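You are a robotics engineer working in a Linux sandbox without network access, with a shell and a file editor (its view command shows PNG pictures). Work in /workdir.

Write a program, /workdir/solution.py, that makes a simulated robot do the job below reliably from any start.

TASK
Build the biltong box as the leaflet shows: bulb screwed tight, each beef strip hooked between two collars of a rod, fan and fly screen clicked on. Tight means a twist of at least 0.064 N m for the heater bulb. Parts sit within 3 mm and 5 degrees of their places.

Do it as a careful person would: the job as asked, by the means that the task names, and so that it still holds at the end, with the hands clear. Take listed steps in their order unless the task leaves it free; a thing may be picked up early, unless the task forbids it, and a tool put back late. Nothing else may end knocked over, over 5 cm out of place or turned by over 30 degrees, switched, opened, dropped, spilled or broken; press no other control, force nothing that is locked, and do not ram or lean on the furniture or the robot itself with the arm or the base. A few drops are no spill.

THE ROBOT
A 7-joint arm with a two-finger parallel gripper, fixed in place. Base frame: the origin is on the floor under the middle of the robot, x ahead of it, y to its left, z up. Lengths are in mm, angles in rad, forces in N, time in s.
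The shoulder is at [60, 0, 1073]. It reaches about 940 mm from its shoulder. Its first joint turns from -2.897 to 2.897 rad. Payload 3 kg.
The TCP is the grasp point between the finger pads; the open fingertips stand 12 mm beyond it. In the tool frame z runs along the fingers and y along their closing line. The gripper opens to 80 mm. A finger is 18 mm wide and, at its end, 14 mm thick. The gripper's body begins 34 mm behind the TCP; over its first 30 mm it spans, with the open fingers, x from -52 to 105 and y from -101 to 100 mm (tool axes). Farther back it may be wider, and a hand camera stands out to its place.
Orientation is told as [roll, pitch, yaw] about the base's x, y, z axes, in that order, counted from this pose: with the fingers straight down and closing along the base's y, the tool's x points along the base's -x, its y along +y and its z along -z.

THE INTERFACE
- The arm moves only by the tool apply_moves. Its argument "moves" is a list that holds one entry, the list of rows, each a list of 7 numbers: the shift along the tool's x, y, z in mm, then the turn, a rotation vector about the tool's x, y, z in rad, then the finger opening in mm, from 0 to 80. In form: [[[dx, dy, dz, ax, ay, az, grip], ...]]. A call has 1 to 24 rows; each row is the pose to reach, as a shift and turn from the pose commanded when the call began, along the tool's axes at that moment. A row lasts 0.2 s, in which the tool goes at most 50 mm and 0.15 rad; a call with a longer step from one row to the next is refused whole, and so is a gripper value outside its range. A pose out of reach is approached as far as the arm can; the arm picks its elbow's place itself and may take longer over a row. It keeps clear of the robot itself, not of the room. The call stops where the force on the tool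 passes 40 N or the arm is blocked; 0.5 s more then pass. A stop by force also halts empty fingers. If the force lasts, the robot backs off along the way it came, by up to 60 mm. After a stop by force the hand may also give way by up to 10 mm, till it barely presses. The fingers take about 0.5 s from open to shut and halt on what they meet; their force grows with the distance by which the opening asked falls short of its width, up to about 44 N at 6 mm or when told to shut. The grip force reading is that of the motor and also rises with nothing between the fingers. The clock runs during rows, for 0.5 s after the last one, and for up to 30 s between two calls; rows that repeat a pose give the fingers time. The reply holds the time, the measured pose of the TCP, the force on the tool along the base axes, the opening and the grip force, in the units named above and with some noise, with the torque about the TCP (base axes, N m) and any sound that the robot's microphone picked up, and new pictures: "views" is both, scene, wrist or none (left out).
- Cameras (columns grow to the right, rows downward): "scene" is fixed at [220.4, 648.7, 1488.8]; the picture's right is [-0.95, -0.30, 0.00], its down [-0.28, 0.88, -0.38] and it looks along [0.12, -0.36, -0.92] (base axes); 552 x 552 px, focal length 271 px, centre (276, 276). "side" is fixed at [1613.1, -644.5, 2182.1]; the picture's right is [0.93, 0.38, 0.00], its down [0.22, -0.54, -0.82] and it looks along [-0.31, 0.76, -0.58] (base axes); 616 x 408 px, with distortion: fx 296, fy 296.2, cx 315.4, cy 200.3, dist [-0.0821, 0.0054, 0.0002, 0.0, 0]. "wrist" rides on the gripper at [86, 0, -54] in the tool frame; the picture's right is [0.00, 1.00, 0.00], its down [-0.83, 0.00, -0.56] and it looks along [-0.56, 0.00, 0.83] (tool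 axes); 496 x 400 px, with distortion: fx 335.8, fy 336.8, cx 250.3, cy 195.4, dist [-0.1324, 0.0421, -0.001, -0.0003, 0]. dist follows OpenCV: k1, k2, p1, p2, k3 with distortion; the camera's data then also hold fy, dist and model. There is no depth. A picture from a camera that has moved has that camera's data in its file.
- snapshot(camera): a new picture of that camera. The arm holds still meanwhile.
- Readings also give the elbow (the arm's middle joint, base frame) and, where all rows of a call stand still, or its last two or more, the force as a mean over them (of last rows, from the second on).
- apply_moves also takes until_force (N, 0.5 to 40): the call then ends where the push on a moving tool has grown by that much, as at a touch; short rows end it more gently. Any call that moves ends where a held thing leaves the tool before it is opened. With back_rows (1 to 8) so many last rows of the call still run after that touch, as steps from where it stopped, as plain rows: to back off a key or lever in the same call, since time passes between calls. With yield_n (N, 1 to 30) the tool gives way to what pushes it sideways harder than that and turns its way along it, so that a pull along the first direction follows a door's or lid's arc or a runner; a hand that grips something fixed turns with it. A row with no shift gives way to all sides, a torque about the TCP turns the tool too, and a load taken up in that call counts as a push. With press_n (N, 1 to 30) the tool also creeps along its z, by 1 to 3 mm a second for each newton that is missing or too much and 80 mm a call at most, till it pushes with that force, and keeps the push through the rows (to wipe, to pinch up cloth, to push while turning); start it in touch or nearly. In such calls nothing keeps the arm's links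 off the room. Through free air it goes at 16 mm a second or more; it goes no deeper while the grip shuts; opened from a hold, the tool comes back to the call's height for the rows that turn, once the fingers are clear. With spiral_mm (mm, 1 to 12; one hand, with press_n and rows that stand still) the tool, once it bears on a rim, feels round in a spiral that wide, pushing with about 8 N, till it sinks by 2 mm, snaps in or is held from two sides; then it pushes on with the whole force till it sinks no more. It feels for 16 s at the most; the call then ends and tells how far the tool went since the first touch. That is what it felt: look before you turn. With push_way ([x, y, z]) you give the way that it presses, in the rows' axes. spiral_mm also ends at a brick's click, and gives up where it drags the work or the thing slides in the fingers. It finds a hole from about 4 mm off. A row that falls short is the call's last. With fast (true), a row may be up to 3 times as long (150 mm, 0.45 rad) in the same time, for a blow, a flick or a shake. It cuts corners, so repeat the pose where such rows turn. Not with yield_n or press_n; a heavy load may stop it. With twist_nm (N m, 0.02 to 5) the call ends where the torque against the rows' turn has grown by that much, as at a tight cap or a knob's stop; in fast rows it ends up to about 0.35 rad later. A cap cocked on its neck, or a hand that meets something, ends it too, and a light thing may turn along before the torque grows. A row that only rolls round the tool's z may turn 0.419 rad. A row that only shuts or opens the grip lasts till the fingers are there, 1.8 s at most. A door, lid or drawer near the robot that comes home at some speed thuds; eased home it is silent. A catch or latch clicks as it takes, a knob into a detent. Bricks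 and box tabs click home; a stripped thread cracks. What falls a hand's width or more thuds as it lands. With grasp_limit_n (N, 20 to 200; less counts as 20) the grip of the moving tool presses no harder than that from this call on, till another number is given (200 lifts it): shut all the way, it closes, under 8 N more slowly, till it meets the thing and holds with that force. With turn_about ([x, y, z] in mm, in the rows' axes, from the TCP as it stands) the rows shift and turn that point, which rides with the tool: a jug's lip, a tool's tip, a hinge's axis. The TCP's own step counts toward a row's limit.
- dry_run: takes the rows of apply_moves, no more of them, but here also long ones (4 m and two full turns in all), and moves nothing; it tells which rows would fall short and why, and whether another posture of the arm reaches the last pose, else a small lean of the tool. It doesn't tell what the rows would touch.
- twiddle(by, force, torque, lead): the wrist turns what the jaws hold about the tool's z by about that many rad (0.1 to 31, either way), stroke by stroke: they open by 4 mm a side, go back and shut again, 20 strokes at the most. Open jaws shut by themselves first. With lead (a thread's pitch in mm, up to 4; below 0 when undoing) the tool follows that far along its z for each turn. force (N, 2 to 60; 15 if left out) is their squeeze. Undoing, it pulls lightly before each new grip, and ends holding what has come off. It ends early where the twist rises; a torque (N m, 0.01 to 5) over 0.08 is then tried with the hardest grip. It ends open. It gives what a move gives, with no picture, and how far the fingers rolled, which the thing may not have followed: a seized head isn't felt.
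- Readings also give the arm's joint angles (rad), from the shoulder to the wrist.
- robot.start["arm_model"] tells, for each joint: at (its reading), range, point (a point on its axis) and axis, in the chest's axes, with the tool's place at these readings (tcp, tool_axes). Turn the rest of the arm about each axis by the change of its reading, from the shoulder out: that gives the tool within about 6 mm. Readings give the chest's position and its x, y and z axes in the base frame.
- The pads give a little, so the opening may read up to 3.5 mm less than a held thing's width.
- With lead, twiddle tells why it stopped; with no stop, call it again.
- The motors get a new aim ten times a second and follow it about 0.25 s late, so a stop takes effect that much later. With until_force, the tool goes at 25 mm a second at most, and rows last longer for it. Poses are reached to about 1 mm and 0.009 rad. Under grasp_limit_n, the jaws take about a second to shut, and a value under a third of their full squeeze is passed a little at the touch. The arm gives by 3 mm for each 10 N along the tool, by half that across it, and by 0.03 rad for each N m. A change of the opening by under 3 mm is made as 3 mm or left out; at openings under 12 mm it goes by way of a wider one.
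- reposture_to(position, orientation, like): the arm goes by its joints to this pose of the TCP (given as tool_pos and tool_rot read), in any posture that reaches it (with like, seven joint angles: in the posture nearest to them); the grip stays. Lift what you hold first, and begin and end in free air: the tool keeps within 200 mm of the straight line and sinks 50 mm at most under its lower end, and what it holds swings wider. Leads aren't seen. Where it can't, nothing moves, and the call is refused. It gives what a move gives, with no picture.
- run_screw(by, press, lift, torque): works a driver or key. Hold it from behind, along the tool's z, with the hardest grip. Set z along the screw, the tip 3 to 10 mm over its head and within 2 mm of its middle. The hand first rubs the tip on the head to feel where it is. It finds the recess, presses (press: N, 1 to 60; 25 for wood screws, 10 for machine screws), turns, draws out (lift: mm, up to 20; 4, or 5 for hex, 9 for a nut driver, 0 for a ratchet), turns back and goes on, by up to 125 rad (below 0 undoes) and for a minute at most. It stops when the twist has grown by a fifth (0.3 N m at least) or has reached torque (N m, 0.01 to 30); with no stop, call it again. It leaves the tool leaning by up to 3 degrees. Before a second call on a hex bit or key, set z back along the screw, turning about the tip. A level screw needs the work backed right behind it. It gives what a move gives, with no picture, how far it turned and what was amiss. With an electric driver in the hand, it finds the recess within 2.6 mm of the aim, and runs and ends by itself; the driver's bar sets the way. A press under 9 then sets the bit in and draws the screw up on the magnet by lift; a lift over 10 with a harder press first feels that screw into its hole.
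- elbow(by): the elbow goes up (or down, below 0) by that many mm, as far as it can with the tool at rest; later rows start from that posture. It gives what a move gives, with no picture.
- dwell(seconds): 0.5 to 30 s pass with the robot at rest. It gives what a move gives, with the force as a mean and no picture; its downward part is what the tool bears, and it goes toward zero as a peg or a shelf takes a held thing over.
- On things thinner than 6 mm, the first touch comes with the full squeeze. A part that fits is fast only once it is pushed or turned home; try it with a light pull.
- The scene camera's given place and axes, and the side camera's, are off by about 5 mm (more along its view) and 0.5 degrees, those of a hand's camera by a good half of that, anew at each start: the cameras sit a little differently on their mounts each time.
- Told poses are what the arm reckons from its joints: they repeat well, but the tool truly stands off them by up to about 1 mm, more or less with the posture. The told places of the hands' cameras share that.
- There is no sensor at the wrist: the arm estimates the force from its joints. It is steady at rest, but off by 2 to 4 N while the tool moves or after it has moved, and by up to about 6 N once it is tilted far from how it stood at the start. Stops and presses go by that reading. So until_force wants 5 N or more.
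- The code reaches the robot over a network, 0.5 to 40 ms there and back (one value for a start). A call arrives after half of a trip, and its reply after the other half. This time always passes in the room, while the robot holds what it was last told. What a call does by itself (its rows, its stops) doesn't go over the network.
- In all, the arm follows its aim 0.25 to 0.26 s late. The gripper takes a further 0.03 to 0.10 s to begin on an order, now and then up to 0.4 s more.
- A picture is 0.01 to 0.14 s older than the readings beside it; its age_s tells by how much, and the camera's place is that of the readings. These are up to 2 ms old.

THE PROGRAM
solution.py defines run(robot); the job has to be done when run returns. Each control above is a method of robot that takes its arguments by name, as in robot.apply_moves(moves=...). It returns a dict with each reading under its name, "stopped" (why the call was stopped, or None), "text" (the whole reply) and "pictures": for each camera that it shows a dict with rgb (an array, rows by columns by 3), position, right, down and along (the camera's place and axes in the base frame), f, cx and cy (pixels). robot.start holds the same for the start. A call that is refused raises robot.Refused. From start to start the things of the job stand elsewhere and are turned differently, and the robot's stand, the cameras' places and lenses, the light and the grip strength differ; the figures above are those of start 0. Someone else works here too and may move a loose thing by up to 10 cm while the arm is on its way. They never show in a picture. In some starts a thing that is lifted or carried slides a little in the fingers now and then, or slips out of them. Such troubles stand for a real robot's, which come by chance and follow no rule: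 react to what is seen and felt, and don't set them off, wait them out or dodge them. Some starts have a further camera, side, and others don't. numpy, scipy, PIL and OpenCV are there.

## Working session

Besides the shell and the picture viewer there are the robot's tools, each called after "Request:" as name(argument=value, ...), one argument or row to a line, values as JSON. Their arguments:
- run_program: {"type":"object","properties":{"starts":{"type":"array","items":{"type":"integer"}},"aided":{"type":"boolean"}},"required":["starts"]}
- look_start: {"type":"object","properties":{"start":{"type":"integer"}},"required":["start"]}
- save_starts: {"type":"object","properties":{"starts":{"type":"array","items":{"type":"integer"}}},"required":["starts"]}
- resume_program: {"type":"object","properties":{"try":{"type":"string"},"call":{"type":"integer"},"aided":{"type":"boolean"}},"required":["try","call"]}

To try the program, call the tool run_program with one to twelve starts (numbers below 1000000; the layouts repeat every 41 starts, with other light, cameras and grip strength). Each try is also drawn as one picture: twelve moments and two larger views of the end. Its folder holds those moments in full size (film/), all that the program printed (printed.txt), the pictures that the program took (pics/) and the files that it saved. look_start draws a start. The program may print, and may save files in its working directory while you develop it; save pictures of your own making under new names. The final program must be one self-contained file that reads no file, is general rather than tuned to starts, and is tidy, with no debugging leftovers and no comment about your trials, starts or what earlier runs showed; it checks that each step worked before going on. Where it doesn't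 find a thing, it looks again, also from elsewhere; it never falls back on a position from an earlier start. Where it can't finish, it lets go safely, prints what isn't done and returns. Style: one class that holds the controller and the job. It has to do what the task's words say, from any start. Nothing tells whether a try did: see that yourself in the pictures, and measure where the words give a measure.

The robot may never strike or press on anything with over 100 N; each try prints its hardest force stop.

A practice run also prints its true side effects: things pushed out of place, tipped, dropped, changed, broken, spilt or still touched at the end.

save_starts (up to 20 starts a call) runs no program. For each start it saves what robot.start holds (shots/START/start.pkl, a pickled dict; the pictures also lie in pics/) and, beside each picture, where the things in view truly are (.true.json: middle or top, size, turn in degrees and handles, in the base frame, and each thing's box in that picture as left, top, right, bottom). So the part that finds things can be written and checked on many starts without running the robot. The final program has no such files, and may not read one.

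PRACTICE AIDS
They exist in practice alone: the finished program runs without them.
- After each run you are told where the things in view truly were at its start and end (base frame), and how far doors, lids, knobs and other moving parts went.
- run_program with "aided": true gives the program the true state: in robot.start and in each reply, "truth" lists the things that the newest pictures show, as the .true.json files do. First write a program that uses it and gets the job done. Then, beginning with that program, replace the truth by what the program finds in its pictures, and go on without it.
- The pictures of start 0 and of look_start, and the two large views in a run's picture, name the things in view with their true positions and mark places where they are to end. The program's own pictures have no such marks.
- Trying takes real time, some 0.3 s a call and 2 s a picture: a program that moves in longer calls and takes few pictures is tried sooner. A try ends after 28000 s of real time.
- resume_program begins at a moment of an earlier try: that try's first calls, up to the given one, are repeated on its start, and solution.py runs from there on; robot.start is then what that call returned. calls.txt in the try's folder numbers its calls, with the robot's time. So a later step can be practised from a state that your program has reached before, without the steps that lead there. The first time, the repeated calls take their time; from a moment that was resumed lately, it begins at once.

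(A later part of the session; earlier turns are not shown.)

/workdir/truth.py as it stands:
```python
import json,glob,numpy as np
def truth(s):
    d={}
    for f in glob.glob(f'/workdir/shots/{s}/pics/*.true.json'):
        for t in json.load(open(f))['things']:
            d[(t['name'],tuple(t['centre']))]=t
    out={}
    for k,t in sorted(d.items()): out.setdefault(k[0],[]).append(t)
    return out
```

```bash
cd /workdir && cat src/50_find.py src/60_hand.py
```

```text
    # ------------------------------------------------------------------ finding things

    def polar(self, azimuth, radius, height=0.0):
        return np.r_[self.shoulder[:2] + radius * np.array([np.cos(azimuth), np.sin(azimuth)]), self.table + height]

    def on_table(self, where):
        """The pose, set level on the table."""
        return pose([*where[:2, 3], self.table], Z * yaw_of(where))

    def distance(self, where):
        return np.linalg.norm(where[:2, 3] - self.shoulder[:2])

    def refit(self, name, where, views, free=None, reach=8.0):
        """A thing's pose near where it was thought to be, and the share of its edges that were seen."""
        shape = self.shapes[name]
        free = free or (30, 30, 0, 0, 0, 0.5 * (shape["period"] > 0))
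        guesses = [where] + [where @ pose(side * PITCHES[name]) for side in (1, -1) if name in PITCHES]
        found, share = max((self.fit(shape, guess, views, free, reach) for guess in guesses), key=lambda pair: pair[1])
        if reach > 4 or share > ENOUGH[name] - 0.2: self.trace(name, share, found)
        return found, share

    def spot(self, name, views, centre, radius, heights=(0,), free=None):
        """All poses round a point at which the pictures show a thing of this kind, the best first."""
        fits = [self.refit(name, guess, views, free, 8 if free else 4) for height in heights
                for guess in self.candidates(self.shapes[name], views, np.r_[centre[:2], self.table + height], radius,
                                             5 if name == "frame" else 2.5)]
        found = []
        for where, share in sorted(fits, key=lambda pair: -pair[1]):
            socket = name == "bulb" and apart(where, self.place["frame"]) < 10 and where[2, 3] < self.table + 10
            if share >= ENOUGH[name] and not socket and all(apart(where, other) > 20 for other in found):
                found.append(where)
        return found

    def find_frame(self):
        """Sweeps the table for the frame and calibrates the camera on it. Gives the far and the close pictures."""
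        first, views = self.azimuth(self.tool[:3, 3]), []
        for turn, radius in ((0, 600), (30, 600), (-30, 600), (60, 600), (-60, 600), (0, 760), (0, 430), (-95, 600)):
            azimuth = np.clip(first + turn * DEG, -85 * DEG, 85 * DEG)
            views += self.look(self.polar(azimuth, radius), 660, azimuth, 68 * DEG)
            found = self.spot("frame", views[-2:], self.polar(azimuth, radius), 480, free=(30, 30, 10, 0.02, 0.02, 0.5))
            if found:
                break
        else:
            raise Trouble("the frame was not found")
        where, close = self.on_table(found[0]), []
        middle = carry(where, 112 * Z)
        for heading, distance, slope in ((0, 400, 50), (0, 360, 80), (85, 360, 72), (170, 380, 75), (-80, 360, 72),
                                         (-40, 380, 55)):
            close += self.look(middle, distance, self.azimuth(middle) + heading * DEG, slope * DEG)
        for reach in (24, 12, 5):
            where, share = self.fit(self.shapes["frame"], where, close, (30, 30, 0.3, 0, 0, 0.5), reach, calibrate=True)
        self.trace("calibrated", share, self.camera_fix, where)
        if share < 0.75:
            self.camera_fix = np.zeros(6)
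            raise Trouble("the camera could not be calibrated on the frame")
        self.place["frame"] = where
        return views, close

    def redness(self, where, views):
        """How clearly the pictures show the red switch where a frame with this pose would have it."""
        patch = carry(where, [(x, -83, z) for x in (64, 67, 70, 73, 76) for z in (9, 12, 15)])
        best = 0.0
        for view in views:
            if carry(inverse(where), view["told"][:3, 3])[1] < -100:
                red, green, _ = np.median(self.sample(view["rgb"], self.project(view, patch)), axis=0)
                best = max(best, (red - green) / (red + green + 30))
        return best

    def face_front(self, views):
        """Turns the frame's pose so that its -y side is the one with the switch."""
        both = either_way(self.place["frame"])
        for side in sorted(both, key=lambda p: self.redness(p, views)):
            reds = [self.redness(p, views) for p in both]
            if max(reds) > 0.55 and 0.1 < min(reds) < max(reds) - 0.2:
                break
            views = views + self.look(carry(side, (70, -83, 10)), 330, yaw_of(side) + 90 * DEG, 60 * DEG)
        reds = [self.redness(p, views) for p in both]
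        self.trace("red", np.array(reds))
        if max(reds) < max(0.4, min(reds) + 0.1):
            raise Trouble("the front of the frame was not found")
        self.place["frame"] = both[int(np.argmax(reds))]

    def overview(self, shift_by=0.0):
        """Pictures of the table round the frame."""
        frame, views = self.place["frame"], []
        for turn, farther in ((-32, -20), (-18, -110), (0, -130), (30, -40), (20, 120)):
            azimuth = min(self.azimuth(frame[:3, 3]) + (turn + shift_by) * DEG, 88 * DEG)
            views += self.look(self.polar(azimuth, self.distance(frame) + farther, 40), 470, azimuth, 66 * DEG)
        return views

    def note(self, name, found):
        """Keeps the place of a thing, and that of its holder."""
        where = found[0]
        if name in self.place and self.shapes[name]["period"] == np.pi:
            where = max(either_way(where), key=lambda p: p[:3, 0] @ self.place[name][:3, 0])
        elif name == "stand":
            where = max(either_way(where), key=lambda p: self.distance(p @ shift(x=1)))
        if name == "bulb":
            self.place.setdefault("holder", where)
        if name == "rod" and (len(found) > len(self.spare_rods) or "cradle" not in self.place):
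            cradle = self.place["cradle"] = pose(np.mean(found, axis=0)[:3, 3], where[:3, :3])
            where, *others = sorted(found, key=lambda rod: -apart(rod, self.place["frame"]))
            self.spare_rods = [inverse(cradle) @ rod for rod in others]
        self.place[name] = where

    def survey(self):
        """Finds the frame and all the parts."""
        far, close = self.find_frame()
        self.face_front(far + close)
        views = far + self.overview()
        names = ("bulb", "plate", "rack", "rod", "stand", "lid", "fan", "screen")
        for name in names:
            found = self.spot(name, views, self.place["frame"][:3, 3], 480)
            if found:
                self.note(name, found)
        for name in names:
            if name not in self.place:
                self.search(name)

    def search(self, name):
        """Looks for a thing round its last place, where it may also lie on something, then all over the table."""
        last, views = self.place.get(name), []
        flat = [0.0] + [6.7 - ROD_HEIGHT] * (name == "rod")
        for turns in [(-25, 30), (80, -75)] * (last is not None):
            middle, raised = carry(last, np.mean(self.bulk[name][-1], axis=0)), last[2, 3] - self.table
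            for turn in turns:
                views += self.look(middle, 400, self.azimuth(middle) + turn * DEG, 70 * DEG)
            found = self.spot(name, views, middle, 170, flat + [raised] * bool(raised > 5))
            if not found and name in WATCHED:
                found = self.spot(name, views, middle, 170, (0, 12, 26, 50, 78), (30, 30, 12, 0.15, 0.15, 0.3))
            if found:
                return self.note(name, found)
        for turn in (0, 14, -14):
            found = self.spot(name, self.overview(turn), self.place["frame"][:3, 3], 520, flat)
            if found:
                return self.note(name, found)
        raise Trouble(f"the {name} was not found")

    def red_lumps(self, middle, distance, hanging):
        """Looks at a point from all sides. Gives the middle and the axis of each red lump, and the views that show it."""
        grid = np.stack(np.meshgrid(*(np.arange(-240, 241, 4) + at for at in middle[:2]),
                                    np.arange(4, 260, 4) + self.table), axis=-1)
        views, votes = [], []
        for turn in (-80, -25, 30, 100, 170):
            for view in self.look(middle, distance, self.azimuth(middle) + turn * DEG, 65 * DEG):
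                for where in hanging:
                    self.blind(view, carry(where, skin((-17, -12, 24), (17, 12, 108), 500)))
                red, green, _ = np.moveaxis(view["rgb"], 2, 0)
                meat = (red - green > 0.42 * (red + green + 10)) * view["free"]
                pixels = self.project(view, grid.reshape(len(grid), -1, 3))
                votes.append(self.sample(meat, pixels, cv2.INTER_NEAREST).reshape(grid.shape[:3]))
                views.append(view)
        lumps = []
        for least in range(len(views), 1, -1):
            labels = ndimage.label(sum(votes) >= least)[0]
            sizes = np.bincount(labels[labels > 0], minlength=1)
            for label in np.argsort(-sizes)[:np.sum(sizes > 70)]:
                cloud = grid[labels == label]
                axis = np.linalg.svd(cloud - cloud.mean(axis=0), full_matrices=False)[2][0]
                clear = [view for view, vote in zip(views, votes) if vote[labels == label].mean() > 0.7]
                lumps.append((cloud.mean(axis=0), axis, clear))
        return lumps

    def find_strip(self, index, near):
        """The pose of a strip that has fallen, in whatever way it lies."""
        frame, stand = self.place["frame"], self.place["stand"]
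        hanging = [frame @ seat for seat in STRIP_SEATS[:index]] + [stand @ peg for peg in self.pegs[index + 1:]]
        for middle in (near, carry(stand, 40 * Z), carry(frame, 100 * Z)):
            lumps = self.red_lumps(middle, 450, hanging)
            for centre, axis, views in self.red_lumps(lumps[0][0], 300, hanging)[:4] if lumps else []:
                side = unit(np.cross(axis, (0.01, 0.02, 1)))
                guesses = [pose(centre, np.c_[side, np.cross(up, side), up]) @ pose(-66 * Z, Z * roll * DEG)
                           for up in (axis, -axis) for roll in range(0, 360, 45)]
                fits = [self.fit(self.shapes["strip"], guess, views, (6, 6, 8, 0.2, 0.2, 0.3), 14, pivot=shift(z=80))
                        for guess in guesses]
                where, share = max(fits, key=lambda pair: pair[1])
                self.trace("strip", len(views), np.array([f[1] for f in fits]), carry(where, 88 * Z), where[:3, :3].T.ravel())
                if share > ENOUGH["strip"]:
                    return where
        raise Trouble("the strip was not found")

    def confirm(self, name):
        """Takes a picture to check a thing's place. False if it had to be corrected by much."""
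        where = self.place[name]
        seen, share = self.refit(name, where, [self.picture()])
        if share < ENOUGH[name]:
            self.search(name)
            return False
        self.place[name] = seen
        return apart(seen, where) < 6

    def locate(self, name, heading, back=60.0, height=330.0):
        """Looks down on a thing with the hand upright, and gives its pose."""
        for attempt in range(4):
            self.travel(self.raised(hand(carry(self.place[name], (height + 25 * attempt) * Z), heading) @ shift(x=back)))
            if self.confirm(name):
                return self.place[name]
        raise Trouble(f"the {name} could not be located")

    # ------------------------------------------------------------------ taking and letting go

    def hover(self, tool, height):
        return self.within_reach(shift(z=height) @ tool)

    def heading(self, tool):
        return self.azimuth(tool[:3, 3]) + self.twist(tool)[0]

    def holding_at(self, where):
        """The tool pose that puts the load at a pose."""
        return where @ inverse(self.held)

    def height_over(self, where):
        return (inverse(where) @ self.tool @ self.held)[2, 3]

    def tips_over_table(self, tool, opening):
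        return carry(tool, skin((-9, -opening / 2 - 14, 0), (9, opening / 2 + 14, 12), 500))[:, 2].min() - self.table

    def grasp(self, name, where, grasp):
        """Comes down on a thing and shuts the fingers. False, with the fingers open, if they missed it."""
        opening, least, most = JAWS[name]
        target = where @ grasp
        self.jaws(opening)
        if not self.feel(shift(z=max(0.0, 1.5 - self.tips_over_table(target, opening))) @ target):
            self.trace("missed", name, self.reply["stopped"])
            return False
        if not least - 4 < self.jaws(0, grasp_limit_n=SQUEEZES.get(name, 200)) < most + 1.5:
            self.trace("missed", name, self.reply["opening"])
            self.jaws(opening)
            return False
        miss = inverse(target) @ self.tool
        self.load, self.held = name, inverse(grasp @ pose(miss[:3, 3] * [1, 0, 1], rotvec(miss) * Y))
        if self.shapes[name]["period"] == 0:
            self.held = self.held @ spin(Z, yaw_of(inverse(self.held) @ pose(turn=FINGERS_DOWN)))
        self.origin = self.aim @ self.held
        self.place.pop(name, None)
        self.st("took", name)
        return True

    def take(self, name, grasps):
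        """Takes hold of a thing on the table."""
        for attempt in range(6):
            if name not in self.place or self.best_grasp(name, self.place[name], grasps, JAWS[name][0])[1] is None:
                self.search(name)
            grasp = self.choose(name, self.place[name], grasps, JAWS[name][0])
            self.grip = 80.0
            self.travel(self.hover(self.place[name] @ grasp, 130 + 10 * attempt))
            if self.confirm(name):
                if self.grasp(name, self.place[name], grasp):
                    return
                grasps = [(cost + 6 * (other is grasp), other) for cost, other in grasps]
                self.go(self.hover(self.aim, 130), step=25)
        raise Trouble(f"the {name} could not be picked up")

    def lift(self):
        self.go(self.hover(self.aim, 40), step=12)

    def bring(self, seats, opening, **view):
        """Carries the load over the frame, looks at both, and gives the seat that suits."""
        grasp = inverse(self.held)
        seat = self.best_seat(self.load, seats, grasp, opening)[1]
        if seat is None:
            raise Trouble(f"there is no room to put the {self.load} in")
        self.goal = self.locate("frame", self.heading(self.place["frame"] @ seat @ grasp), **view) @ seat
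        return self.goal

    def come_over(self, where):
        """Carries the load to a pose from above, the last of the way by feel."""
        tool = self.holding_at(where)
        self.travel(self.hover(tool, np.clip(self.raised(tool)[2, 3] - tool[2, 3], 0, 25)))
        if self.load in WATCHED:
            self.picture()
        self.feel(self.holding_at(where))

    def stir(self, where, half, sway, along, depth=1.5):
        """Stirs the load, which meets a rim at this pose and is twice half long, so that it drops in."""
        path = []
        for k in range(41):
            one, other, lengthwise = sway * np.sin(2 * np.pi * k / np.array([8.0, 5.7, 13.3]))
            path.append(where @ pose((along * lengthwise, (one + other) / 2, 2 - (2 + depth) * k / 40),
                                     Z * (one - other) / half / 2))
        self.move(*map(self.holding_at, path + [where @ shift(z=-depth)]))

    def lower_into(self, seat, slack, half):
        """Lowers the load till it rests within slack of its seat, stirring it in where it meets a rim."""
        for attempt in range(4):
            if self.feel(self.holding_at(seat @ shift(z=-8)), 7, 3):
                break
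            height = self.height_over(seat)
            self.st("seat", attempt, height)
            if height < slack:
                return
            if attempt < 3:
                self.stir(seat @ shift(z=height), half, 2.0 + attempt, 0.8)
        raise Trouble(f"the {self.load} did not go into its seat")

    def slide_down(self, seat, depth):
        """Feeds the held panel into grooves of this depth and lets it down to their bottom."""
        mouth = seat @ shift(z=depth)
        self.feel(self.holding_at(mouth @ shift(z=6)))
        for attempt in range(6):
            if self.feel(self.holding_at(mouth @ shift(z=-14)), 6, 2):
                break
            height = self.height_over(mouth)
            self.st("mouth", attempt, height)
            self.stir(mouth @ shift(z=height), self.bulk[self.load][0][1][0], 2.2 + 0.4 * attempt, 0.7 + 0.5 * attempt)
        else:
            raise Trouble(f"the {self.load} panel did not enter its grooves")
        for _ in range(3):
            if self.feel(self.holding_at(seat @ shift(z=12)), 12):
                break
            self.st("down", self.height_over(seat))
        touched = not self.feel(self.holding_at(seat @ shift(z=-8)), 8, 2)
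        self.st("bottom", self.height_over(seat))
        if not touched or self.height_over(seat) > 16:
            raise Trouble(f"the {self.load} panel did not come to the bottom of its grooves")

    def way_out_of_rack(self):
        """The poses that lift the held panel out of the rack, leaning it toward the robot where the reach needs that."""
        path, lean = [], 0.0
        for rise in (11, 22, 33, *range(50, 251, 20)):
            for _ in range(40):
                tool = self.holding_at(self.origin @ spin(X, lean, 212 * Z) @ shift(z=rise))
                if self.stretch(tool) <= STRETCH or rise <= 33:
                    break
                lean += DEG
            path.append(tool)
        return path

    def hook_on(self, seat):
        """Hangs the held strip over a rod or the stand's bar."""
        for way in UNHOOK[::-1]:
            if not self.feel(self.holding_at(seat @ way), 7, 10 if way is UNHOOK[-1] else 4):
                self.st("hook on", way)
        touched = not self.feel(self.holding_at(seat @ shift(z=-7)), 6, 2)
        self.st("hung", self.height_over(seat))
        if not touched or self.height_over(seat) > 3.5:
            self.unhook(seat)
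            raise Trouble("the hook did not catch")

    def unhook(self, where):
        for way in UNHOOK:
            if not self.feel(self.holding_at(where @ way), 8, 4):
                self.st("unhook", way)

    def unload(self):
        """Notes that the load has left the fingers, and where it is likely to lie. Gives its name."""
        name, last, self.load = self.load, self.tool @ self.held, None
        middle = np.mean(self.bulk[name][0], axis=0)
        if self.goal is not None and apart(self.goal, last) < 30:
            self.place[name] = self.goal
        elif apart(self.origin, last) < 30:
            self.place[name] = pose(carry(self.origin, middle), Z * yaw_of(self.origin)) @ pose(-middle)
        else:
            self.place[name] = self.on_table(last)
        return name

    def release(self, opening):
        """Lets go and draws the fingers out."""
        self.unload()
        self.jaws(opening)
        self.go(self.within_reach(self.aim @ shift(z=-45)), step=15)

    def put_back(self):
        """Returns the load to where it was taken from."""
        name, self.goal = self.load, None
        self.feel(self.raised(self.aim), 20)
        if name == "hook":
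            self.come_over(self.origin @ UNHOOK[-1])
            self.hook_on(self.origin)
        elif HOLDERS.get(name) == "rack":
            way = self.way_out_of_rack()[:3:-1]
            self.travel(way[0])
            self.go(*way)
            self.slide_down(self.origin, 30)
        else:
            self.come_over(shift(z=30) @ self.origin)
            self.feel(self.holding_at(shift(z=-8) @ self.origin), 7, 3)
        self.release(min(JAWS[name][0], self.reply["opening"] + 14))

    def clear_hand(self):
        """Puts down what the hand holds, at worst on whatever is below it, and rises."""
        if self.load:
            with contextlib.suppress(Trouble, self.robot.Refused):
                self.put_back()
        if self.load:
            with contextlib.suppress(Trouble, self.robot.Refused):
                self.feel(shift(z=self.table - self.aim[2, 3]) @ self.aim, 7)
                self.release(JAWS[self.load][0])
        self.feel(self.raised(self.aim), 20)

    def sits(self, name):
        """Whether the thing that has just left the hand is seen at its goal."""
        if self.goal is None or self.place.get(name) is not self.goal:
            return False
        self.grip = 80.0
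        self.go(self.hover(self.aim, 60))
        views, middle = [self.picture()], carry(self.goal, np.mean(self.bulk[name][0], axis=0))
        for turn in (None, 0.0, 1.0):
            if turn is not None:
                views = self.look(middle, 300, self.azimuth(middle) + turn, 72 * DEG)
            found, share = self.fit(self.shapes[name], self.goal, views, (2, 2, 2, 0.02, 0.02, 0.03), 6)
            self.trace("sits", name, share, inverse(self.goal) @ found)
            if share > SEATED[name] and np.linalg.norm(carry(found @ inverse(self.goal), middle) - middle) < 4.5:
                del self.place[name]
                return True
        return False

    def built_in(self, name, low, high):
        """Notes that a box in or on a thing is now filled."""
        self.shapes[name] = dict(self.shapes[name], solids=np.vstack([self.shapes[name]["solids"], [(low, high)]]))
        self.bulk[name] = self.bulk[name] + [(low, high)]
```

```bash
cd /workdir && cat src/65_fallen.py src/70_job.py src/90_tmp.py
```

```text
    # ------------------------------------------------------------------ picking up a fallen strip

    def strip_grasp(self, where, grasps, opening):
        """The cost of the best grasp that comes from above and keeps the fingertips off the table, and that grasp."""
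        outward = unit((where[:3, 3] - self.shoulder) * [1, 1, 0])
        return self.best_grasp("strip", where, [
            (cost + 30 * (1 + tool[2, 2]), grasp) for cost, grasp in grasps
            if (tool := where @ grasp)[2, 2] < -0.62 and tool[:3, 2] @ outward > -0.45
            and self.tips_over_table(tool, opening) > -5], opening)

    def pick_strip(self, name, where, grasp):
        """Takes a fallen strip and draws it out along its length if that points up."""
        self.grip = JAWS[name][0]
        self.travel(self.hover(where @ grasp, 50))
        if not self.grasp(name, where, grasp):
            raise Trouble("the fallen strip could not be picked up")
        if where[2, 2] > 0.96:
            self.unhook(self.origin)
        else:
            self.feel(self.within_reach(pose(60 * (where[:3, 2] if where[2, 2] > 0.3 else Z)) @ self.aim))

    def draw_strip_out(self, where, trouble):
        """Draws a strip that cannot be grasped out into the open, with the fingertips on its meat."""
        points = carry(where, skin((-8, -4, 28), (8, 4, 148)))
        margin = min(self.gap(points), 2.0) - 1.5
        touches = [(cost, pose(carry(where, height * Z)) @ touch)
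                   for height in (45, 66, 87) for cost, touch in round_grasps(17, 40)]
        touches = sorted(((cost + self.strain(touch, 0), touch) for cost, touch in touches), key=lambda pair: pair[0])[:25]
        options = []
        for angle, length in itertools.product(np.arange(16) * np.pi / 8, (40, 70)):
            way = length * np.array([np.cos(angle), np.sin(angle), 0])
            if all(self.gap(points + share * way) > margin for share in (0.2, 0.5, 0.8)):
                cost = trouble(pose(way) @ where) - self.gap(points + way) + 60 * (not self.among_things(points[0] + way))
                options += [(cost + extra, (touch, pose(way) @ touch)) for extra, touch in touches]
        stroke = self.cheapest(options, lambda ends: self.strain(ends[1], 0) + self.strain(between(*ends, 0.5), 0))[1]
        if stroke is None:
            raise Trouble("the fallen strip is out of reach")
        start, end = stroke
        self.trace("draw", start, end)
        self.grip = 0.0
        self.travel(self.hover(start, 25))
        self.feel(shift(z=-12) @ start, 5, 2)
        self.move(end @ inverse(start) @ self.aim, step=4, press_n=6, push_way=(-self.aim[2, :3]).tolist())
        self.st("drawn")
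        self.resync()

    def lay_strip_free(self, trouble):
        """Lays the held strip flat on the table where its tab can be got at. Gives the place of its middle."""
        flat = min((pose(10 * Z, Y * np.pi / 2) @ spin(Z, k * np.pi / 2) @ shift(z=-88) for k in range(4)),
                   key=lambda lying: self.holding_at(lying)[2, 2])
        here, steps = self.on_table(self.tool)[:3, 3], range(-400, 401, 40)
        spots = [(0.1 * np.hypot(x, y), pose(here + (x, y, 0), Z * yaw * DEG) @ flat)
                 for x, y in itertools.product(steps, steps) if self.among_things(here + (x, y, 0))
                 for yaw in range(0, 360, 30)]

        def cost(spot):
            if self.gap(carry(spot, skin((-13, -9, 28), (13, 9, 148)))) < 10:
                return np.inf
            strain = self.strain(self.holding_at(spot), JAWS["strip"][0])
            return strain if strain == np.inf else strain + trouble(spot)

        least, spot = self.cheapest(spots, cost)
        if spot is None:
            raise Trouble("there is no room to lay the strip down")
        self.trace("lay", least, carry(spot, 88 * Z), spot[:3, 2])
        self.origin = spot
        self.put_back()
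        del self.place["strip"]
        return carry(spot, 88 * Z)

    def rehang_strip(self, index):
        """Finds a strip that has fallen and hangs it back on the stand. True if it hangs in its seat after all."""
        stand, peg = self.place["stand"], shift(x=max(37 * index - 110, -84))
        near = np.r_[(self.place.pop("hook", stand) + stand)[:2, 3] / 2, self.table + 40]
        self.place.pop("strip", None)

        def best_peg(grasp):
            return self.cheapest([(0.0, way) for way in either_way(stand @ peg)],
                                 lambda way: self.strain(way @ grasp, 16, ("stand",), 55))

        by_tab = partial(self.strip_grasp, opening=JAWS["hook"][0],
                         grasps=[(cost + best_peg(grasp)[0], grasp) for cost, grasp in TAB_GRASPS])
        by_meat = partial(self.strip_grasp, grasps=GRASPS["strip"], opening=JAWS["strip"][0])
        for _ in range(4):
            where = self.find_strip(index, near)
            near = carry(where, 88 * Z)
            if np.linalg.norm(near - carry(self.place["frame"] @ STRIP_SEATS[index], 88 * Z)) < 5 and where[2, 2] > 0.98:
                return True
            if (grasp := by_tab(where)[1]) is not None:
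                self.trace("by tab", by_tab(where)[0], grasp)
                self.pick_strip("hook", where, grasp)
                self.pegs[index], self.origin = peg, best_peg(grasp)[1]
                self.put_back()
                return False
            if (grasp := by_meat(where)[1]) is not None:
                self.pick_strip("strip", where, grasp)
                near = self.lay_strip_free(lambda spot: by_tab(spot)[0])
            else:
                self.draw_strip_out(where, lambda spot: min(by_tab(spot)[0], by_meat(spot)[0] + 40, 120.0))
        raise Trouble("the fallen strip's tab is out of reach")

    # ------------------------------------------------------------------ the steps of the leaflet

    def set_bulb(self):
        self.take("bulb", GRASPS["bulb"])
        self.lift()
        seat = self.bring(BULB_SEATS, 36)
        self.come_over(seat @ shift(z=135))
        self.feel(self.holding_at(seat @ shift(z=25)), 15)
        self.picture()
        self.lower_into(seat, 8, 200)
        self.release(36)
        return self.sits("bulb")

    def tighten_bulb(self):
        """Screws the bulb down in strokes short enough for the hand to stay clear of the posts."""
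        grasp = hand(47.5 * Z)
        seat = min(BULB_SEATS, key=lambda s: abs(self.twist(self.place["frame"] @ s @ grasp)[0]))
        home = self.locate("frame", self.heading(self.place["frame"] @ seat @ grasp)) @ seat @ grasp
        self.grip = 36.0
        self.travel(self.hover(home, 135))
        if not self.feel(home, 15):
            raise Trouble("the hand met something on its way to the bulb")
        stops = 0
        for _ in range(60):
            self.go(home @ spin(Z, -0.3))
            self.reply = self.robot.twiddle(by=0.58, force=15, torque=0.078, lead=2.5)
            self.resync()
            self.st("tw")
            self.grip = max(34.0, self.reply["opening"])
            stops = stops + 1 if "twist" in (self.reply["stopped"] or "") else 0
            if stops == 3 or self.reply["stopped"] and not stops:
                break
        self.go(home)
        self.jaws(44)
        self.feel(self.hover(home, 45), 15)
        self.goal = self.place["bulb"] = home @ inverse(grasp) @ shift(z=-6.5)
        return self.sits("bulb") and stops == 3

    def right_plate(self):
        """Rests the plate on the lid's ring to take it anew with the hand upright."""
        upright = hand(17.5 * Z, yaw_of(inverse(self.held) @ pose(turn=FINGERS_DOWN)))
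        lid = self.locate("lid", self.azimuth(self.place["lid"][:3, 3]), 0.0, 260.0)
        rest = min((lid @ pose(28 * Z, Z * k * np.pi / 6) for k in range(12)),
                   key=lambda where: self.strain(where @ upright, 22) + self.strain(self.holding_at(where), 22))
        self.come_over(rest @ shift(z=35))
        self.lower_into(rest, 6, 83)
        self.origin = rest
        self.unload()
        self.jaws(22)
        self.go(shift(z=4) @ self.aim, rest @ shift(z=4) @ upright)
        if not self.grasp("plate", rest, upright):
            raise Trouble("the plate could not be taken anew")
        self.lift()

    def clear_plate(self):
        """Slides the frame aside by the bulb if its posts leave no room to take the plate."""
        self.grip = 80.0
        frame = self.locate("frame", self.azimuth(self.place["frame"][:3, 3]))
        goal = self.plan_shove("frame", lambda _: self.best_grasp("plate", self.place["plate"], GRASPS["plate"], 22)[0],
                               turns=[yaw_of(inverse(self.home.get("frame", frame)) @ frame) / DEG])[1]
        if goal is not None:
            self.shove("frame", goal, "bulb", frame @ shift(z=28.5))
            if not self.tighten_bulb():
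                raise Trouble("the bulb is no longer tight")

    def frame_trouble(self, frame):
        """How hard it is to get at the seats of panels and strips, and at the rods, with the frame at this pose."""
        if any(self.stretch(frame @ seat @ hand((147 + ENTRIES["hook"]) * Z)) > STRETCH for seat in STRIP_SEATS):
            return np.inf
        total = 2 * max(0.0, 430 - self.span("frame", frame)[0])
        for kind, _, side in PANELS:
            if total < np.inf:
                total += self.cheapest(GRASPS[kind], lambda g: self.best_seat(kind, either_way(side), g, 16)[0])[0]
        return total

    def set_frame_right(self):
        """Slides the frame by the plate's tab to where its seats are within reach, if it has to."""
        for _ in range(3):
            goal = self.plan_shove("frame", self.frame_trouble)[1]
            if goal is None:
                return True
            self.shove("frame", goal, "plate", self.place["frame"] @ PLATE_SEAT)
            self.grip = 80.0
            self.locate("frame", self.azimuth(self.place["frame"][:3, 3]))
        return self.frame_trouble(self.place["frame"]) < np.inf

    def lay_plate(self):
        seats = either_way(PLATE_SEAT)
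        self.clear_plate()
        self.take("plate", GRASPS["plate"])
        self.lift()
        if self.best_seat("plate", seats, inverse(self.held), 22)[0] > REGRASP:
            self.right_plate()
        seat = self.bring(seats, 22, back=20.0, height=420.0)
        self.come_over(seat @ shift(z=160))
        self.feel(self.holding_at(seat @ shift(z=14)), 15)
        self.lower_into(seat, 4.5, 83)
        self.release(22)
        return self.sits("plate")

    def locate_panel(self, name, slot):
        """The pose of a panel in the rack."""
        self.grip = 80.0
        for _ in range(3):
            rack = self.place["rack"]
            top = carry(rack, (0, slot, 170))
            views = self.look(top, 300, yaw_of(rack) + 90 * DEG, 55 * DEG)
            views += self.look(top, 230, self.azimuth(top) + wrap(yaw_of(rack) - self.azimuth(top), np.pi), 65 * DEG)
            seen, share = self.refit("rack", rack, views)
            if share < ENOUGH["rack"]:
                self.search("rack")
                continue
            self.place["rack"] = seen
            where, share = max((self.refit(name, seen @ shift(y=slot) @ spin(X, lean, 12 * Z), views,
                                           (10, 2, 0, 0.03, 0, 0.02)) for lean in (0, -0.03, 0.03)), key=lambda pair: pair[1])
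            if share >= ENOUGH[name]:
                return where
        raise Trouble(f"the {name} panel was not found")

    def panel_ways(self, kind, where, grasps):
        """The costs of taking a panel straight to its seat, and by way of the rack's nearest slot."""
        straight = self.best_grasp(kind, where, grasps, 18)[0]
        if straight < REGRASP:
            return straight, np.inf
        nearest = self.best_grasp(kind, self.place["rack"] @ shift(y=NEAR_SLOT), grasps, 18)[0]
        return straight, REGRASP + nearest + self.best_grasp(kind, where, GRASPS[kind], 18)[0]

    def rack_trouble(self, panels, grasps, rack):
        """How hard it is to get at these panels with the rack at this pose."""
        total = 0.0
        for (kind, slot, _), options in sorted(zip(panels, grasps), key=lambda pair: -pair[0][1]):
            if total < np.inf:
                total += min(self.panel_ways(kind, rack @ shift(y=slot), options))
        return total

    def clear_way_for_rack(self, trouble):
        """Slides the lid aside if it stands where the rack is badly needed. Gives the pose for the rack, or None."""
        least, goal = self.plan_shove("rack", trouble)
        ideal, wanted = self.plan_shove("rack", trouble, ("lid",)) if least > 70 else (least, goal)
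        if ideal < least - 25 and wanted is not None:
            swept = self.footprint("rack", wanted, between(self.place["rack"], wanted, 0.5))
            lid = self.locate("lid", self.azimuth(self.place["lid"][:3, 3]), 0.0, 260.0)
            aside = self.plan_shove("lid", lambda _: 10 * max(0.0, 8 - self.gap(swept, self.place.keys() - {"lid"})))[1]
            if aside is not None:
                self.shove("lid", aside, "lid", lid)
                goal = self.plan_shove("rack", trouble)[1]
        return goal

    def take_panel(self, index):
        """Draws a panel out of the rack, which is first slid within reach. False if it must be taken anew."""
        (name, slot, _), *rest = panels = self.panels[index:]
        self.place.pop(name, None)
        self.stock_rack(panels)
        grasps = [self.seated(kind, either_way(side), 16) for kind, _, side in panels]
        for chances in (2, 1, 0):
            where = self.locate_panel(name, slot)
            goal = self.clear_way_for_rack(partial(self.rack_trouble, panels, grasps)) if chances else None
            if goal is None:
                break
            self.shove("rack", goal, name, where)
        straight, detour = self.panel_ways(name, where, grasps[0])
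        grasp = self.choose(name, where, grasps[0] if straight <= detour else GRASPS[name], 18)
        self.travel(shift(z=33) @ where @ grasp)
        if not self.grasp(name, where, grasp):
            raise Trouble(f"the {name} panel could not be picked up")
        way, self.origin = self.way_out_of_rack(), self.place["rack"] @ shift(y=slot)
        self.go(*way)
        self.stock_rack(rest)
        return straight <= detour

    def slide_in_panel(self, index):
        name, _, side = self.panels[index]
        if not self.take_panel(index):
            self.origin, self.panels[index] = self.place["rack"] @ shift(y=NEAR_SLOT), (name, NEAR_SLOT, side)
            self.put_back()
            self.take_panel(index)
        seat = self.bring(either_way(side), 14, back=70.0)
        self.travel(self.hover(self.holding_at(seat), 228))
        self.slide_down(seat, 200)
        self.release(16)
        return self.sits(name)

    def stock_rack(self, panels):
        """Notes which panels stand in the rack."""
        self.shapes["rack"] = rack_model(panels)
        self.bulk["rack"] = rack_bulk(panels)

    def lay_rod(self, seat):
        seats = either_way(seat)
        if "rod" not in self.place and self.spare_rods:
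            self.place["rod"] = self.place["cradle"] @ self.spare_rods.pop(0)
        self.take("rod", GRASPS["rod"])
        handle = inverse(self.place["cradle"]) @ self.aim
        goal = self.plan_shove("cradle", lambda cradle: self.strain(cradle @ handle, 12, ("cradle",)) + sum(
            self.best_grasp("rod", cradle @ rod, GRASPS["rod"], 20)[0] for rod in self.spare_rods))[1]
        if goal is not None:
            self.drag("cradle", goal)
            self.origin = self.aim @ self.held
        self.lift()
        rolled = [self.held @ spin(X, roll * DEG, ROD_HEIGHT * Z) for roll in range(-36, 37, 3)]
        held = self.cheapest([(abs(held[1, 2]) / DEG * 0.5, held) for held in rolled],
                             lambda held: self.best_seat("rod", seats, inverse(held), 16)[0])[1]
        if held is None:
            notch = max((self.place["cradle"] @ shift(y=y) for y in (36, -36)), key=partial(apart, self.place["frame"]))
            self.origin = pose(notch[:3, 3], self.origin[:3, :3])
            raise Trouble("the rod has to be taken anew where there is more room")
        self.origin, self.held = self.holding_at(self.origin) @ held, held
        seat = self.bring(seats, 16)
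        self.come_over(seat @ shift(z=42))
        self.stir(seat @ shift(z=37.5), 99, 1.7, 1.0, 6.0)
        self.lower_into(seat, 7, 99)
        self.release(16)
        return self.sits("rod")

    def hang_strip(self, index):
        seats, free = [STRIP_SEATS[index]], (6, 3, 0.5, 0.05, 0.02, 0.05)
        self.bulk["stand"] = BULK["stand"][:-1] + [carry(peg, box) for peg in self.pegs[index + 1:] for box in BULK["hook"]]
        self.grip = 80.0
        for again in (False, True):
            if again:
                self.search("stand")
            where = self.place["stand"] @ self.pegs[index]
            views = self.look(carry(where, 130 * Z), 200, yaw_of(where) - 60 * DEG, 50 * DEG)
            where, share = max((self.refit("hook", way, views, free) for way in either_way(where)), key=lambda pair: pair[1])
            if share >= ENOUGH["hook"]:
                break
        else:
            return self.rehang_strip(index)
        self.place.pop("hook", None)
        grasps = self.seated("hook", seats, 20)
        grasp = self.choose("hook", where, grasps, 24)
        self.travel(self.within_reach(where @ grasp @ shift(z=-60)))
        where = self.refit("hook", where, views + [self.picture()], free)[0]
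        self.go(self.within_reach(where @ grasp @ shift(z=-60)))
        if not self.grasp("hook", where, grasp):
            raise Trouble("the strip could not be picked up")
        self.unhook(self.origin)
        seat = self.bring(seats, 20)
        self.come_over(seat @ shift(y=15, z=ENTRIES["hook"]))
        self.hook_on(seat)
        self.release(20)
        return self.sits("hook")

    def put_on_lid(self):
        self.grip = 80.0
        self.locate("frame", self.azimuth(self.place["frame"][:3, 3]))
        seats = either_way(shift(z=216))
        self.take("lid", self.seated("lid", seats, 66))
        self.lift()
        seat = self.goal = self.place["frame"] @ self.best_seat("lid", seats, inverse(self.held), 66)[1]
        self.come_over(seat @ shift(z=14))
        self.lower_into(seat, 3.5, 100)
        self.release(72)
        if not self.sits("lid"):
            return False
        self.place["lid"], self.ceiling = seat, 300.0
        return True

    def over_vent(self, height):
        """Looks at the lid and gives the pose at this height over its middle."""
        heading = self.azimuth(self.place["lid"][:3, 3])
        return pose(carry(self.locate("lid", heading, 25.0, 150.0), height * Z), Z * heading)

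    def set_on_vent(self, name):
        self.take(name, GRASPS[name])
        self.lift()
        self.snaps = 0
        seat = self.goal = self.over_vent(VENT_HEIGHTS[name])
        self.come_over(seat @ shift(z=16))
        self.stir(seat @ shift(z=9), 200, 1.7, 1.0, 2.5)
        self.lower_into(seat, 5, 200)
        self.release(72)
        return self.sits(name)

    def click_home(self, name):
        """Presses on the rim of the fan or the screen with both fingertips till it snaps in."""
        self.grip = 80.0
        top = self.over_vent(VENT_HEIGHTS[name] + self.bulk[name][0][1][2])
        self.grip = JAWS[name][1] - 16
        self.travel(top @ hand(24 * Z))
        self.feel(top @ hand(6 * Z), 6, 2)
        self.st("touch", (inverse(top) @ self.tool)[2, 3] - 12)
        while not self.snaps and self.force[2] < 36 and self.aim[2, 3] > top[2, 3] - 6:
            if not self.move(*[shift(z=-1.0) @ self.aim] * 3):
                break
        self.st("pushed", (inverse(top) @ self.tool)[2, 3] - 12)
        self.go(top @ hand(40 * Z), step=10)
        return self.snaps > 0

    # ------------------------------------------------------------------ the job

    def steps(self):
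        """Each step's name, its work, the thing that it moves and the room that it fills in the frame."""
        def panel(index, label):
            kind, _, side = PANELS[index]
            return label, partial(self.slide_in_panel, index), kind, ("frame", *np.sort(carry(side, BULK[kind][0]), axis=0))

        return [("finding the parts", self.survey, None, None),
                ("the bulb", self.set_bulb, "bulb", None), ("tightening the bulb", self.tighten_bulb, None, None),
                ("the drip plate", self.lay_plate, "plate", ("frame", (-83, -53, 24), (83, 53, 77))),
                ("bringing the frame within reach", self.set_frame_right, None, None),
                panel(0, "end panel 1"), panel(1, "end panel 2"), panel(2, "the back panel"),
                *((f"rod {k + 1}", partial(self.lay_rod, seat), "rod", None) for k, seat in enumerate(ROD_SEATS)),
                *((f"strip {k + 1}", partial(self.hang_strip, k), "hook", None) for k in range(len(STRIP_SEATS))),
                panel(3, "the front panel"), ("the lid", self.put_on_lid, "lid", None),
                ("the fan", partial(self.set_on_vent, "fan"), "fan", ("lid", (-21, -21, 28), (21, 21, 50))),
                ("clicking the fan home", partial(self.click_home, "fan"), None, None),
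                ("the fly screen", partial(self.set_on_vent, "screen"), "screen", None),
                ("clicking the fly screen home", partial(self.click_home, "screen"), None, None)]

    def persist(self, label, work, name, room):
        """Tries a step till its check shows that it worked. False if it never does."""
        for _ in range(5):
            self.goal = None
            try:
                self.right_elbow()
                done = work() is not False
            except (Trouble, self.robot.Refused) as trouble:
                print(f"{label}: {trouble}")
                self.trace("TROUBLE", label, trouble)
                self.clear_hand()
                done = name is not None and self.sits(name)
            if done:
                if room is not None:
                    self.built_in(*room)
                return True
        return False

    def build(self):
        """Does the steps in their order and says which are left if one of them cannot be done."""
        steps = self.steps()
        while steps and self.persist(*steps[0]):
            steps.pop(0)
        self.clear_hand()
        print("Not done: " + ", ".join(step[0] for step in steps) if steps else "The biltong box is built.")

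    def note_reply(self): pass
    def trace(self,*a): pass
    def st(self,*a): pass
```

```bash
cd /workdir; cat off.py; cat S; cat ed.py; cat mont.py
```

```text
from lib import *
import pickle,glob
from mont import mont
from truth import truth
from scipy.optimize import minimize
np.set_printoptions(precision=2,suppress=True,linewidth=170)
def fmt(p): return f"{p[:3,3].round(2)} yaw {np.degrees(yaw_of(p)):.2f} z {p[:3,2].round(4).tolist()}"
class R: pass
def ctl(start):
    r=R(); r.start=pickle.load(open(f'/workdir/shots/{start%41 if start%41<20 else 0}/start.pkl','rb')); return BiltongBox(r)
def openrun(pat):
    d=sorted(glob.glob(f'/workdir/runs/{pat}*'))[0]; st=int(d.split('start')[-1]); b=ctl(st)
    S=pickle.load(open(d+'/shots.pkl','rb')); V=[b.view_of(s['pic'],s.get('opening',80)) for s in S]
    for v,s in zip(V,S): v['tag']=s['tag']; v['shot']=s
    if 'fix' in S[-1]: b.camera_fix=S[-1]['fix']
    return b,V,st
def tp(t): return pose([*t['centre'][:2],740],Z*t['yaw']*DEG)
def draw(b,v,items,scale=2,crop=False):
    im=cv2.resize(v['rgb'].astype(np.uint8),None,fx=scale,fy=scale,interpolation=cv2.INTER_CUBIC); al=[]
    for shape,where in items:
        pts=b.visible_edges(shape,where,v)[0]
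        if not len(pts): continue
        m=b.match_edges(shape,where,v,1.5); px=b.project(v,carry(where,pts)); ok=(m['weight']>0)&(np.abs(np.sum(px*m['normal'],1)-m['goal'])<0.9); al.append(px)
        for p,o in zip(px,ok): cv2.circle(im,tuple(np.round(((p+.5)*scale-.5)*16).astype(int)),14,(0,255,0) if o else (255,0,255),-1,cv2.LINE_AA,4)
    if crop and al:
        c=(np.vstack(al).max(0)+np.vstack(al).min(0))/2*scale; x=int(np.clip(c[0]-crop/2,0,im.shape[1]-crop)); y=int(np.clip(c[1]-crop/2,0,im.shape[0]-crop)); im=im[y:y+crop,x:x+crop]
    return im[::-1,::-1].copy()
def dims(b,build,x0,where,views,free=(30,30,0,0,0,.5),span=3.0,rounds=3):
    x=np.array(x0,float)
    def score(x,w,sig):
        sh=build(*x); t=n=0
        for v in views:
            m=b.match_edges(sh,w,v,2.5)
            if m:
                r=np.sum(b.project(v,carry(w,m['points']))*m['normal'],1)-m['goal']; t+=np.sum(m['weight']*np.exp(-.5*(r/sig)**2)); n+=len(r)
        return t/max(n,1)
    for k in range(rounds):
        where,q=b.fit(build(*x),where,views,free,4)
        for i in range(len(x)):
            g=np.linspace(-1,1,13)*span/2.5**k; sc=[score(x+d*np.eye(len(x))[i],where,1.0) for d in g]; x[i]+=g[np.argmax(sc)]
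    where,q=b.fit(build(*x),where,views,free,3)
    return x,where,q
def state(pat):
    p=sorted(glob.glob('/workdir/runs/'+pat))[-1]; st=int(p.split('start')[-1].split('/')[0]); b=ctl(st); b.__dict__.update(pickle.load(open(p,'rb'))); return b
#!/usr/bin/env python3
# S run [start,..] : one line per step
import sys,glob,re
for d in sorted(glob.glob(f'/workdir/runs/{sys.argv[1]}*'),key=lambda d:int(d.split('start')[-1])):
    if len(sys.argv)>2 and d.split('start')[-1] not in sys.argv[2].split(','): continue
    print('==',d.split('/')[-1]); out=[]
    for l in open(d+'/log.txt'):
        m=re.match(r'\[(\d+) p(-?\d+)\] (.*)',l)
        if not m: continue
        t=m[3]; w=t.split()
        v=re.search(r'\[([^\]]*)\]',t); v=[float(x) for x in v[1].split()] if v and re.fullmatch(r'[-\d. e+]*',v[1]) else None
        if w[0]=='DUMP': print(' ',w[1]+'@'+m[1],' '.join(out)); out=[]
        elif w[0]=='chose': out.append(f'c{float(w[2]):.0f}')
        elif w[0]=='took': out.append('g'+re.search(r'op \S+ (\d+)',t)[1])
        elif w[0]=='sits': out.append(f'sits{w[2]}({",".join(f"{x:.0f}" for x in v)})p{m[2]}')
        elif w[0] in('seat','mouth'): out.append(f'{w[0]}{float(w[2]):.1f}')
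        elif w[0] in('bottom','down','hung','touch'): out.append(f'{w[0]}{float(w[1]):.1f}')
        elif w[0]=='pushed': out.append(f'pushed{float(w[1]):.1f}/{v[2]:.0f}N')
        elif w[0]=='held':
            if abs(float(w[4]))>1.6 or abs(float(w[5]))>2.3 or float(w[3])<0.4: out.append(f'HELD({w[2]},{w[3]},{w[4]},{w[5]})p{m[2]}')
        elif w[0]=='shove':
            if v and any(v) or 'yaw' not in t or abs(float(re.search(r'yaw (\S+)',t)[1]))>1: out.append('SHOVE '+w[1]+' '+w[2]+str(v)+(re.search(r'yaw (\S+)',t) or [0,''])[1])
        elif w[0]=='tw':
            if 'stopped' in t: out.append('tw'+re.search(r'rolled: (\S+)',t)[1])
        elif w[0] in('ELBOW','missed','TROUBLE','GAVE','NOTE','unhook','hook') and not (w[0]=='hook' and w[1]!='on'): out.append(f'<{m[1]} p{m[2]} '+t.replace('stopped in ','').replace('; the commanded pose is now the measured one','')[:85].strip()+'>')
        elif w[0]=='strip': out.append(f'FOUND{w[1]}v{max(v):.2f}'+re.findall(r'\[[^\]]*\]',t)[1].replace(' ',',').replace(',,',',')+'up'+t.split()[-1].strip(']')+f'p{m[2]}')
        elif w[0] in('draw','lay','by'): out.append(w[0].upper()+(w[2] if w[0]=='by' else w[1] if w[0]=='lay' else ''))
        elif w[0]=='calibrated': out.append('cal'+w[1])
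        elif w[0]=='red': out.append('red'+str(v))
    if out: print('  ...',' '.join(out))
def sub(f,a,b,n=1):
    f='/workdir/src/'+f; s=open(f).read(); assert s.count(a)>=1,(f,a); open(f,'w').write(s.replace(a,b) if n==0 else s.replace(a,b,n))
def cut(f,a,b,new):
    f='/workdir/src/'+f; s=open(f).read(); i=s.index(a); j=len(s) if b is None else s.index(b,i); open(f,'w').write(s[:i]+new+s[j:])
import sys,pickle,numpy as np,cv2
# mont.py run idx,idx scale cols
def mont(ims,cols,out,scale=1.0):
    ims=[cv2.resize(i,None,fx=scale,fy=scale,interpolation=cv2.INTER_CUBIC if scale>1 else cv2.INTER_AREA) if scale!=1 else i for i in ims]
    h=max(i.shape[0] for i in ims); w=max(i.shape[1] for i in ims)
    rows=(len(ims)+cols-1)//cols
    W=np.zeros((h*rows,w*cols,3),np.uint8)
    for k,i in enumerate(ims): W[h*(k//cols):h*(k//cols)+i.shape[0],w*(k%cols):w*(k%cols)+i.shape[1]]=i
    cv2.imwrite(out,W[...,::-1])
if __name__=='__main__':
    import glob
    run=glob.glob(f'/workdir/runs/{sys.argv[1]}*')[0]
    S=pickle.load(open(run+'/shots.pkl','rb'))
    idx=[int(i) for i in sys.argv[2].split(',')] if sys.argv[2]!='all' else range(len(S))
    ims=[]
    for i in idx:
        im=S[i]['pic']['rgb'][::-1,::-1].copy(); cv2.putText(im,f"{i} {S[i]['tag']}",(4,12),0,0.4,(0,255,0),1); ims.append(im)
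    mont(ims,int(sys.argv[4]),'/workdir/v/m.png',float(sys.argv[3]))
```

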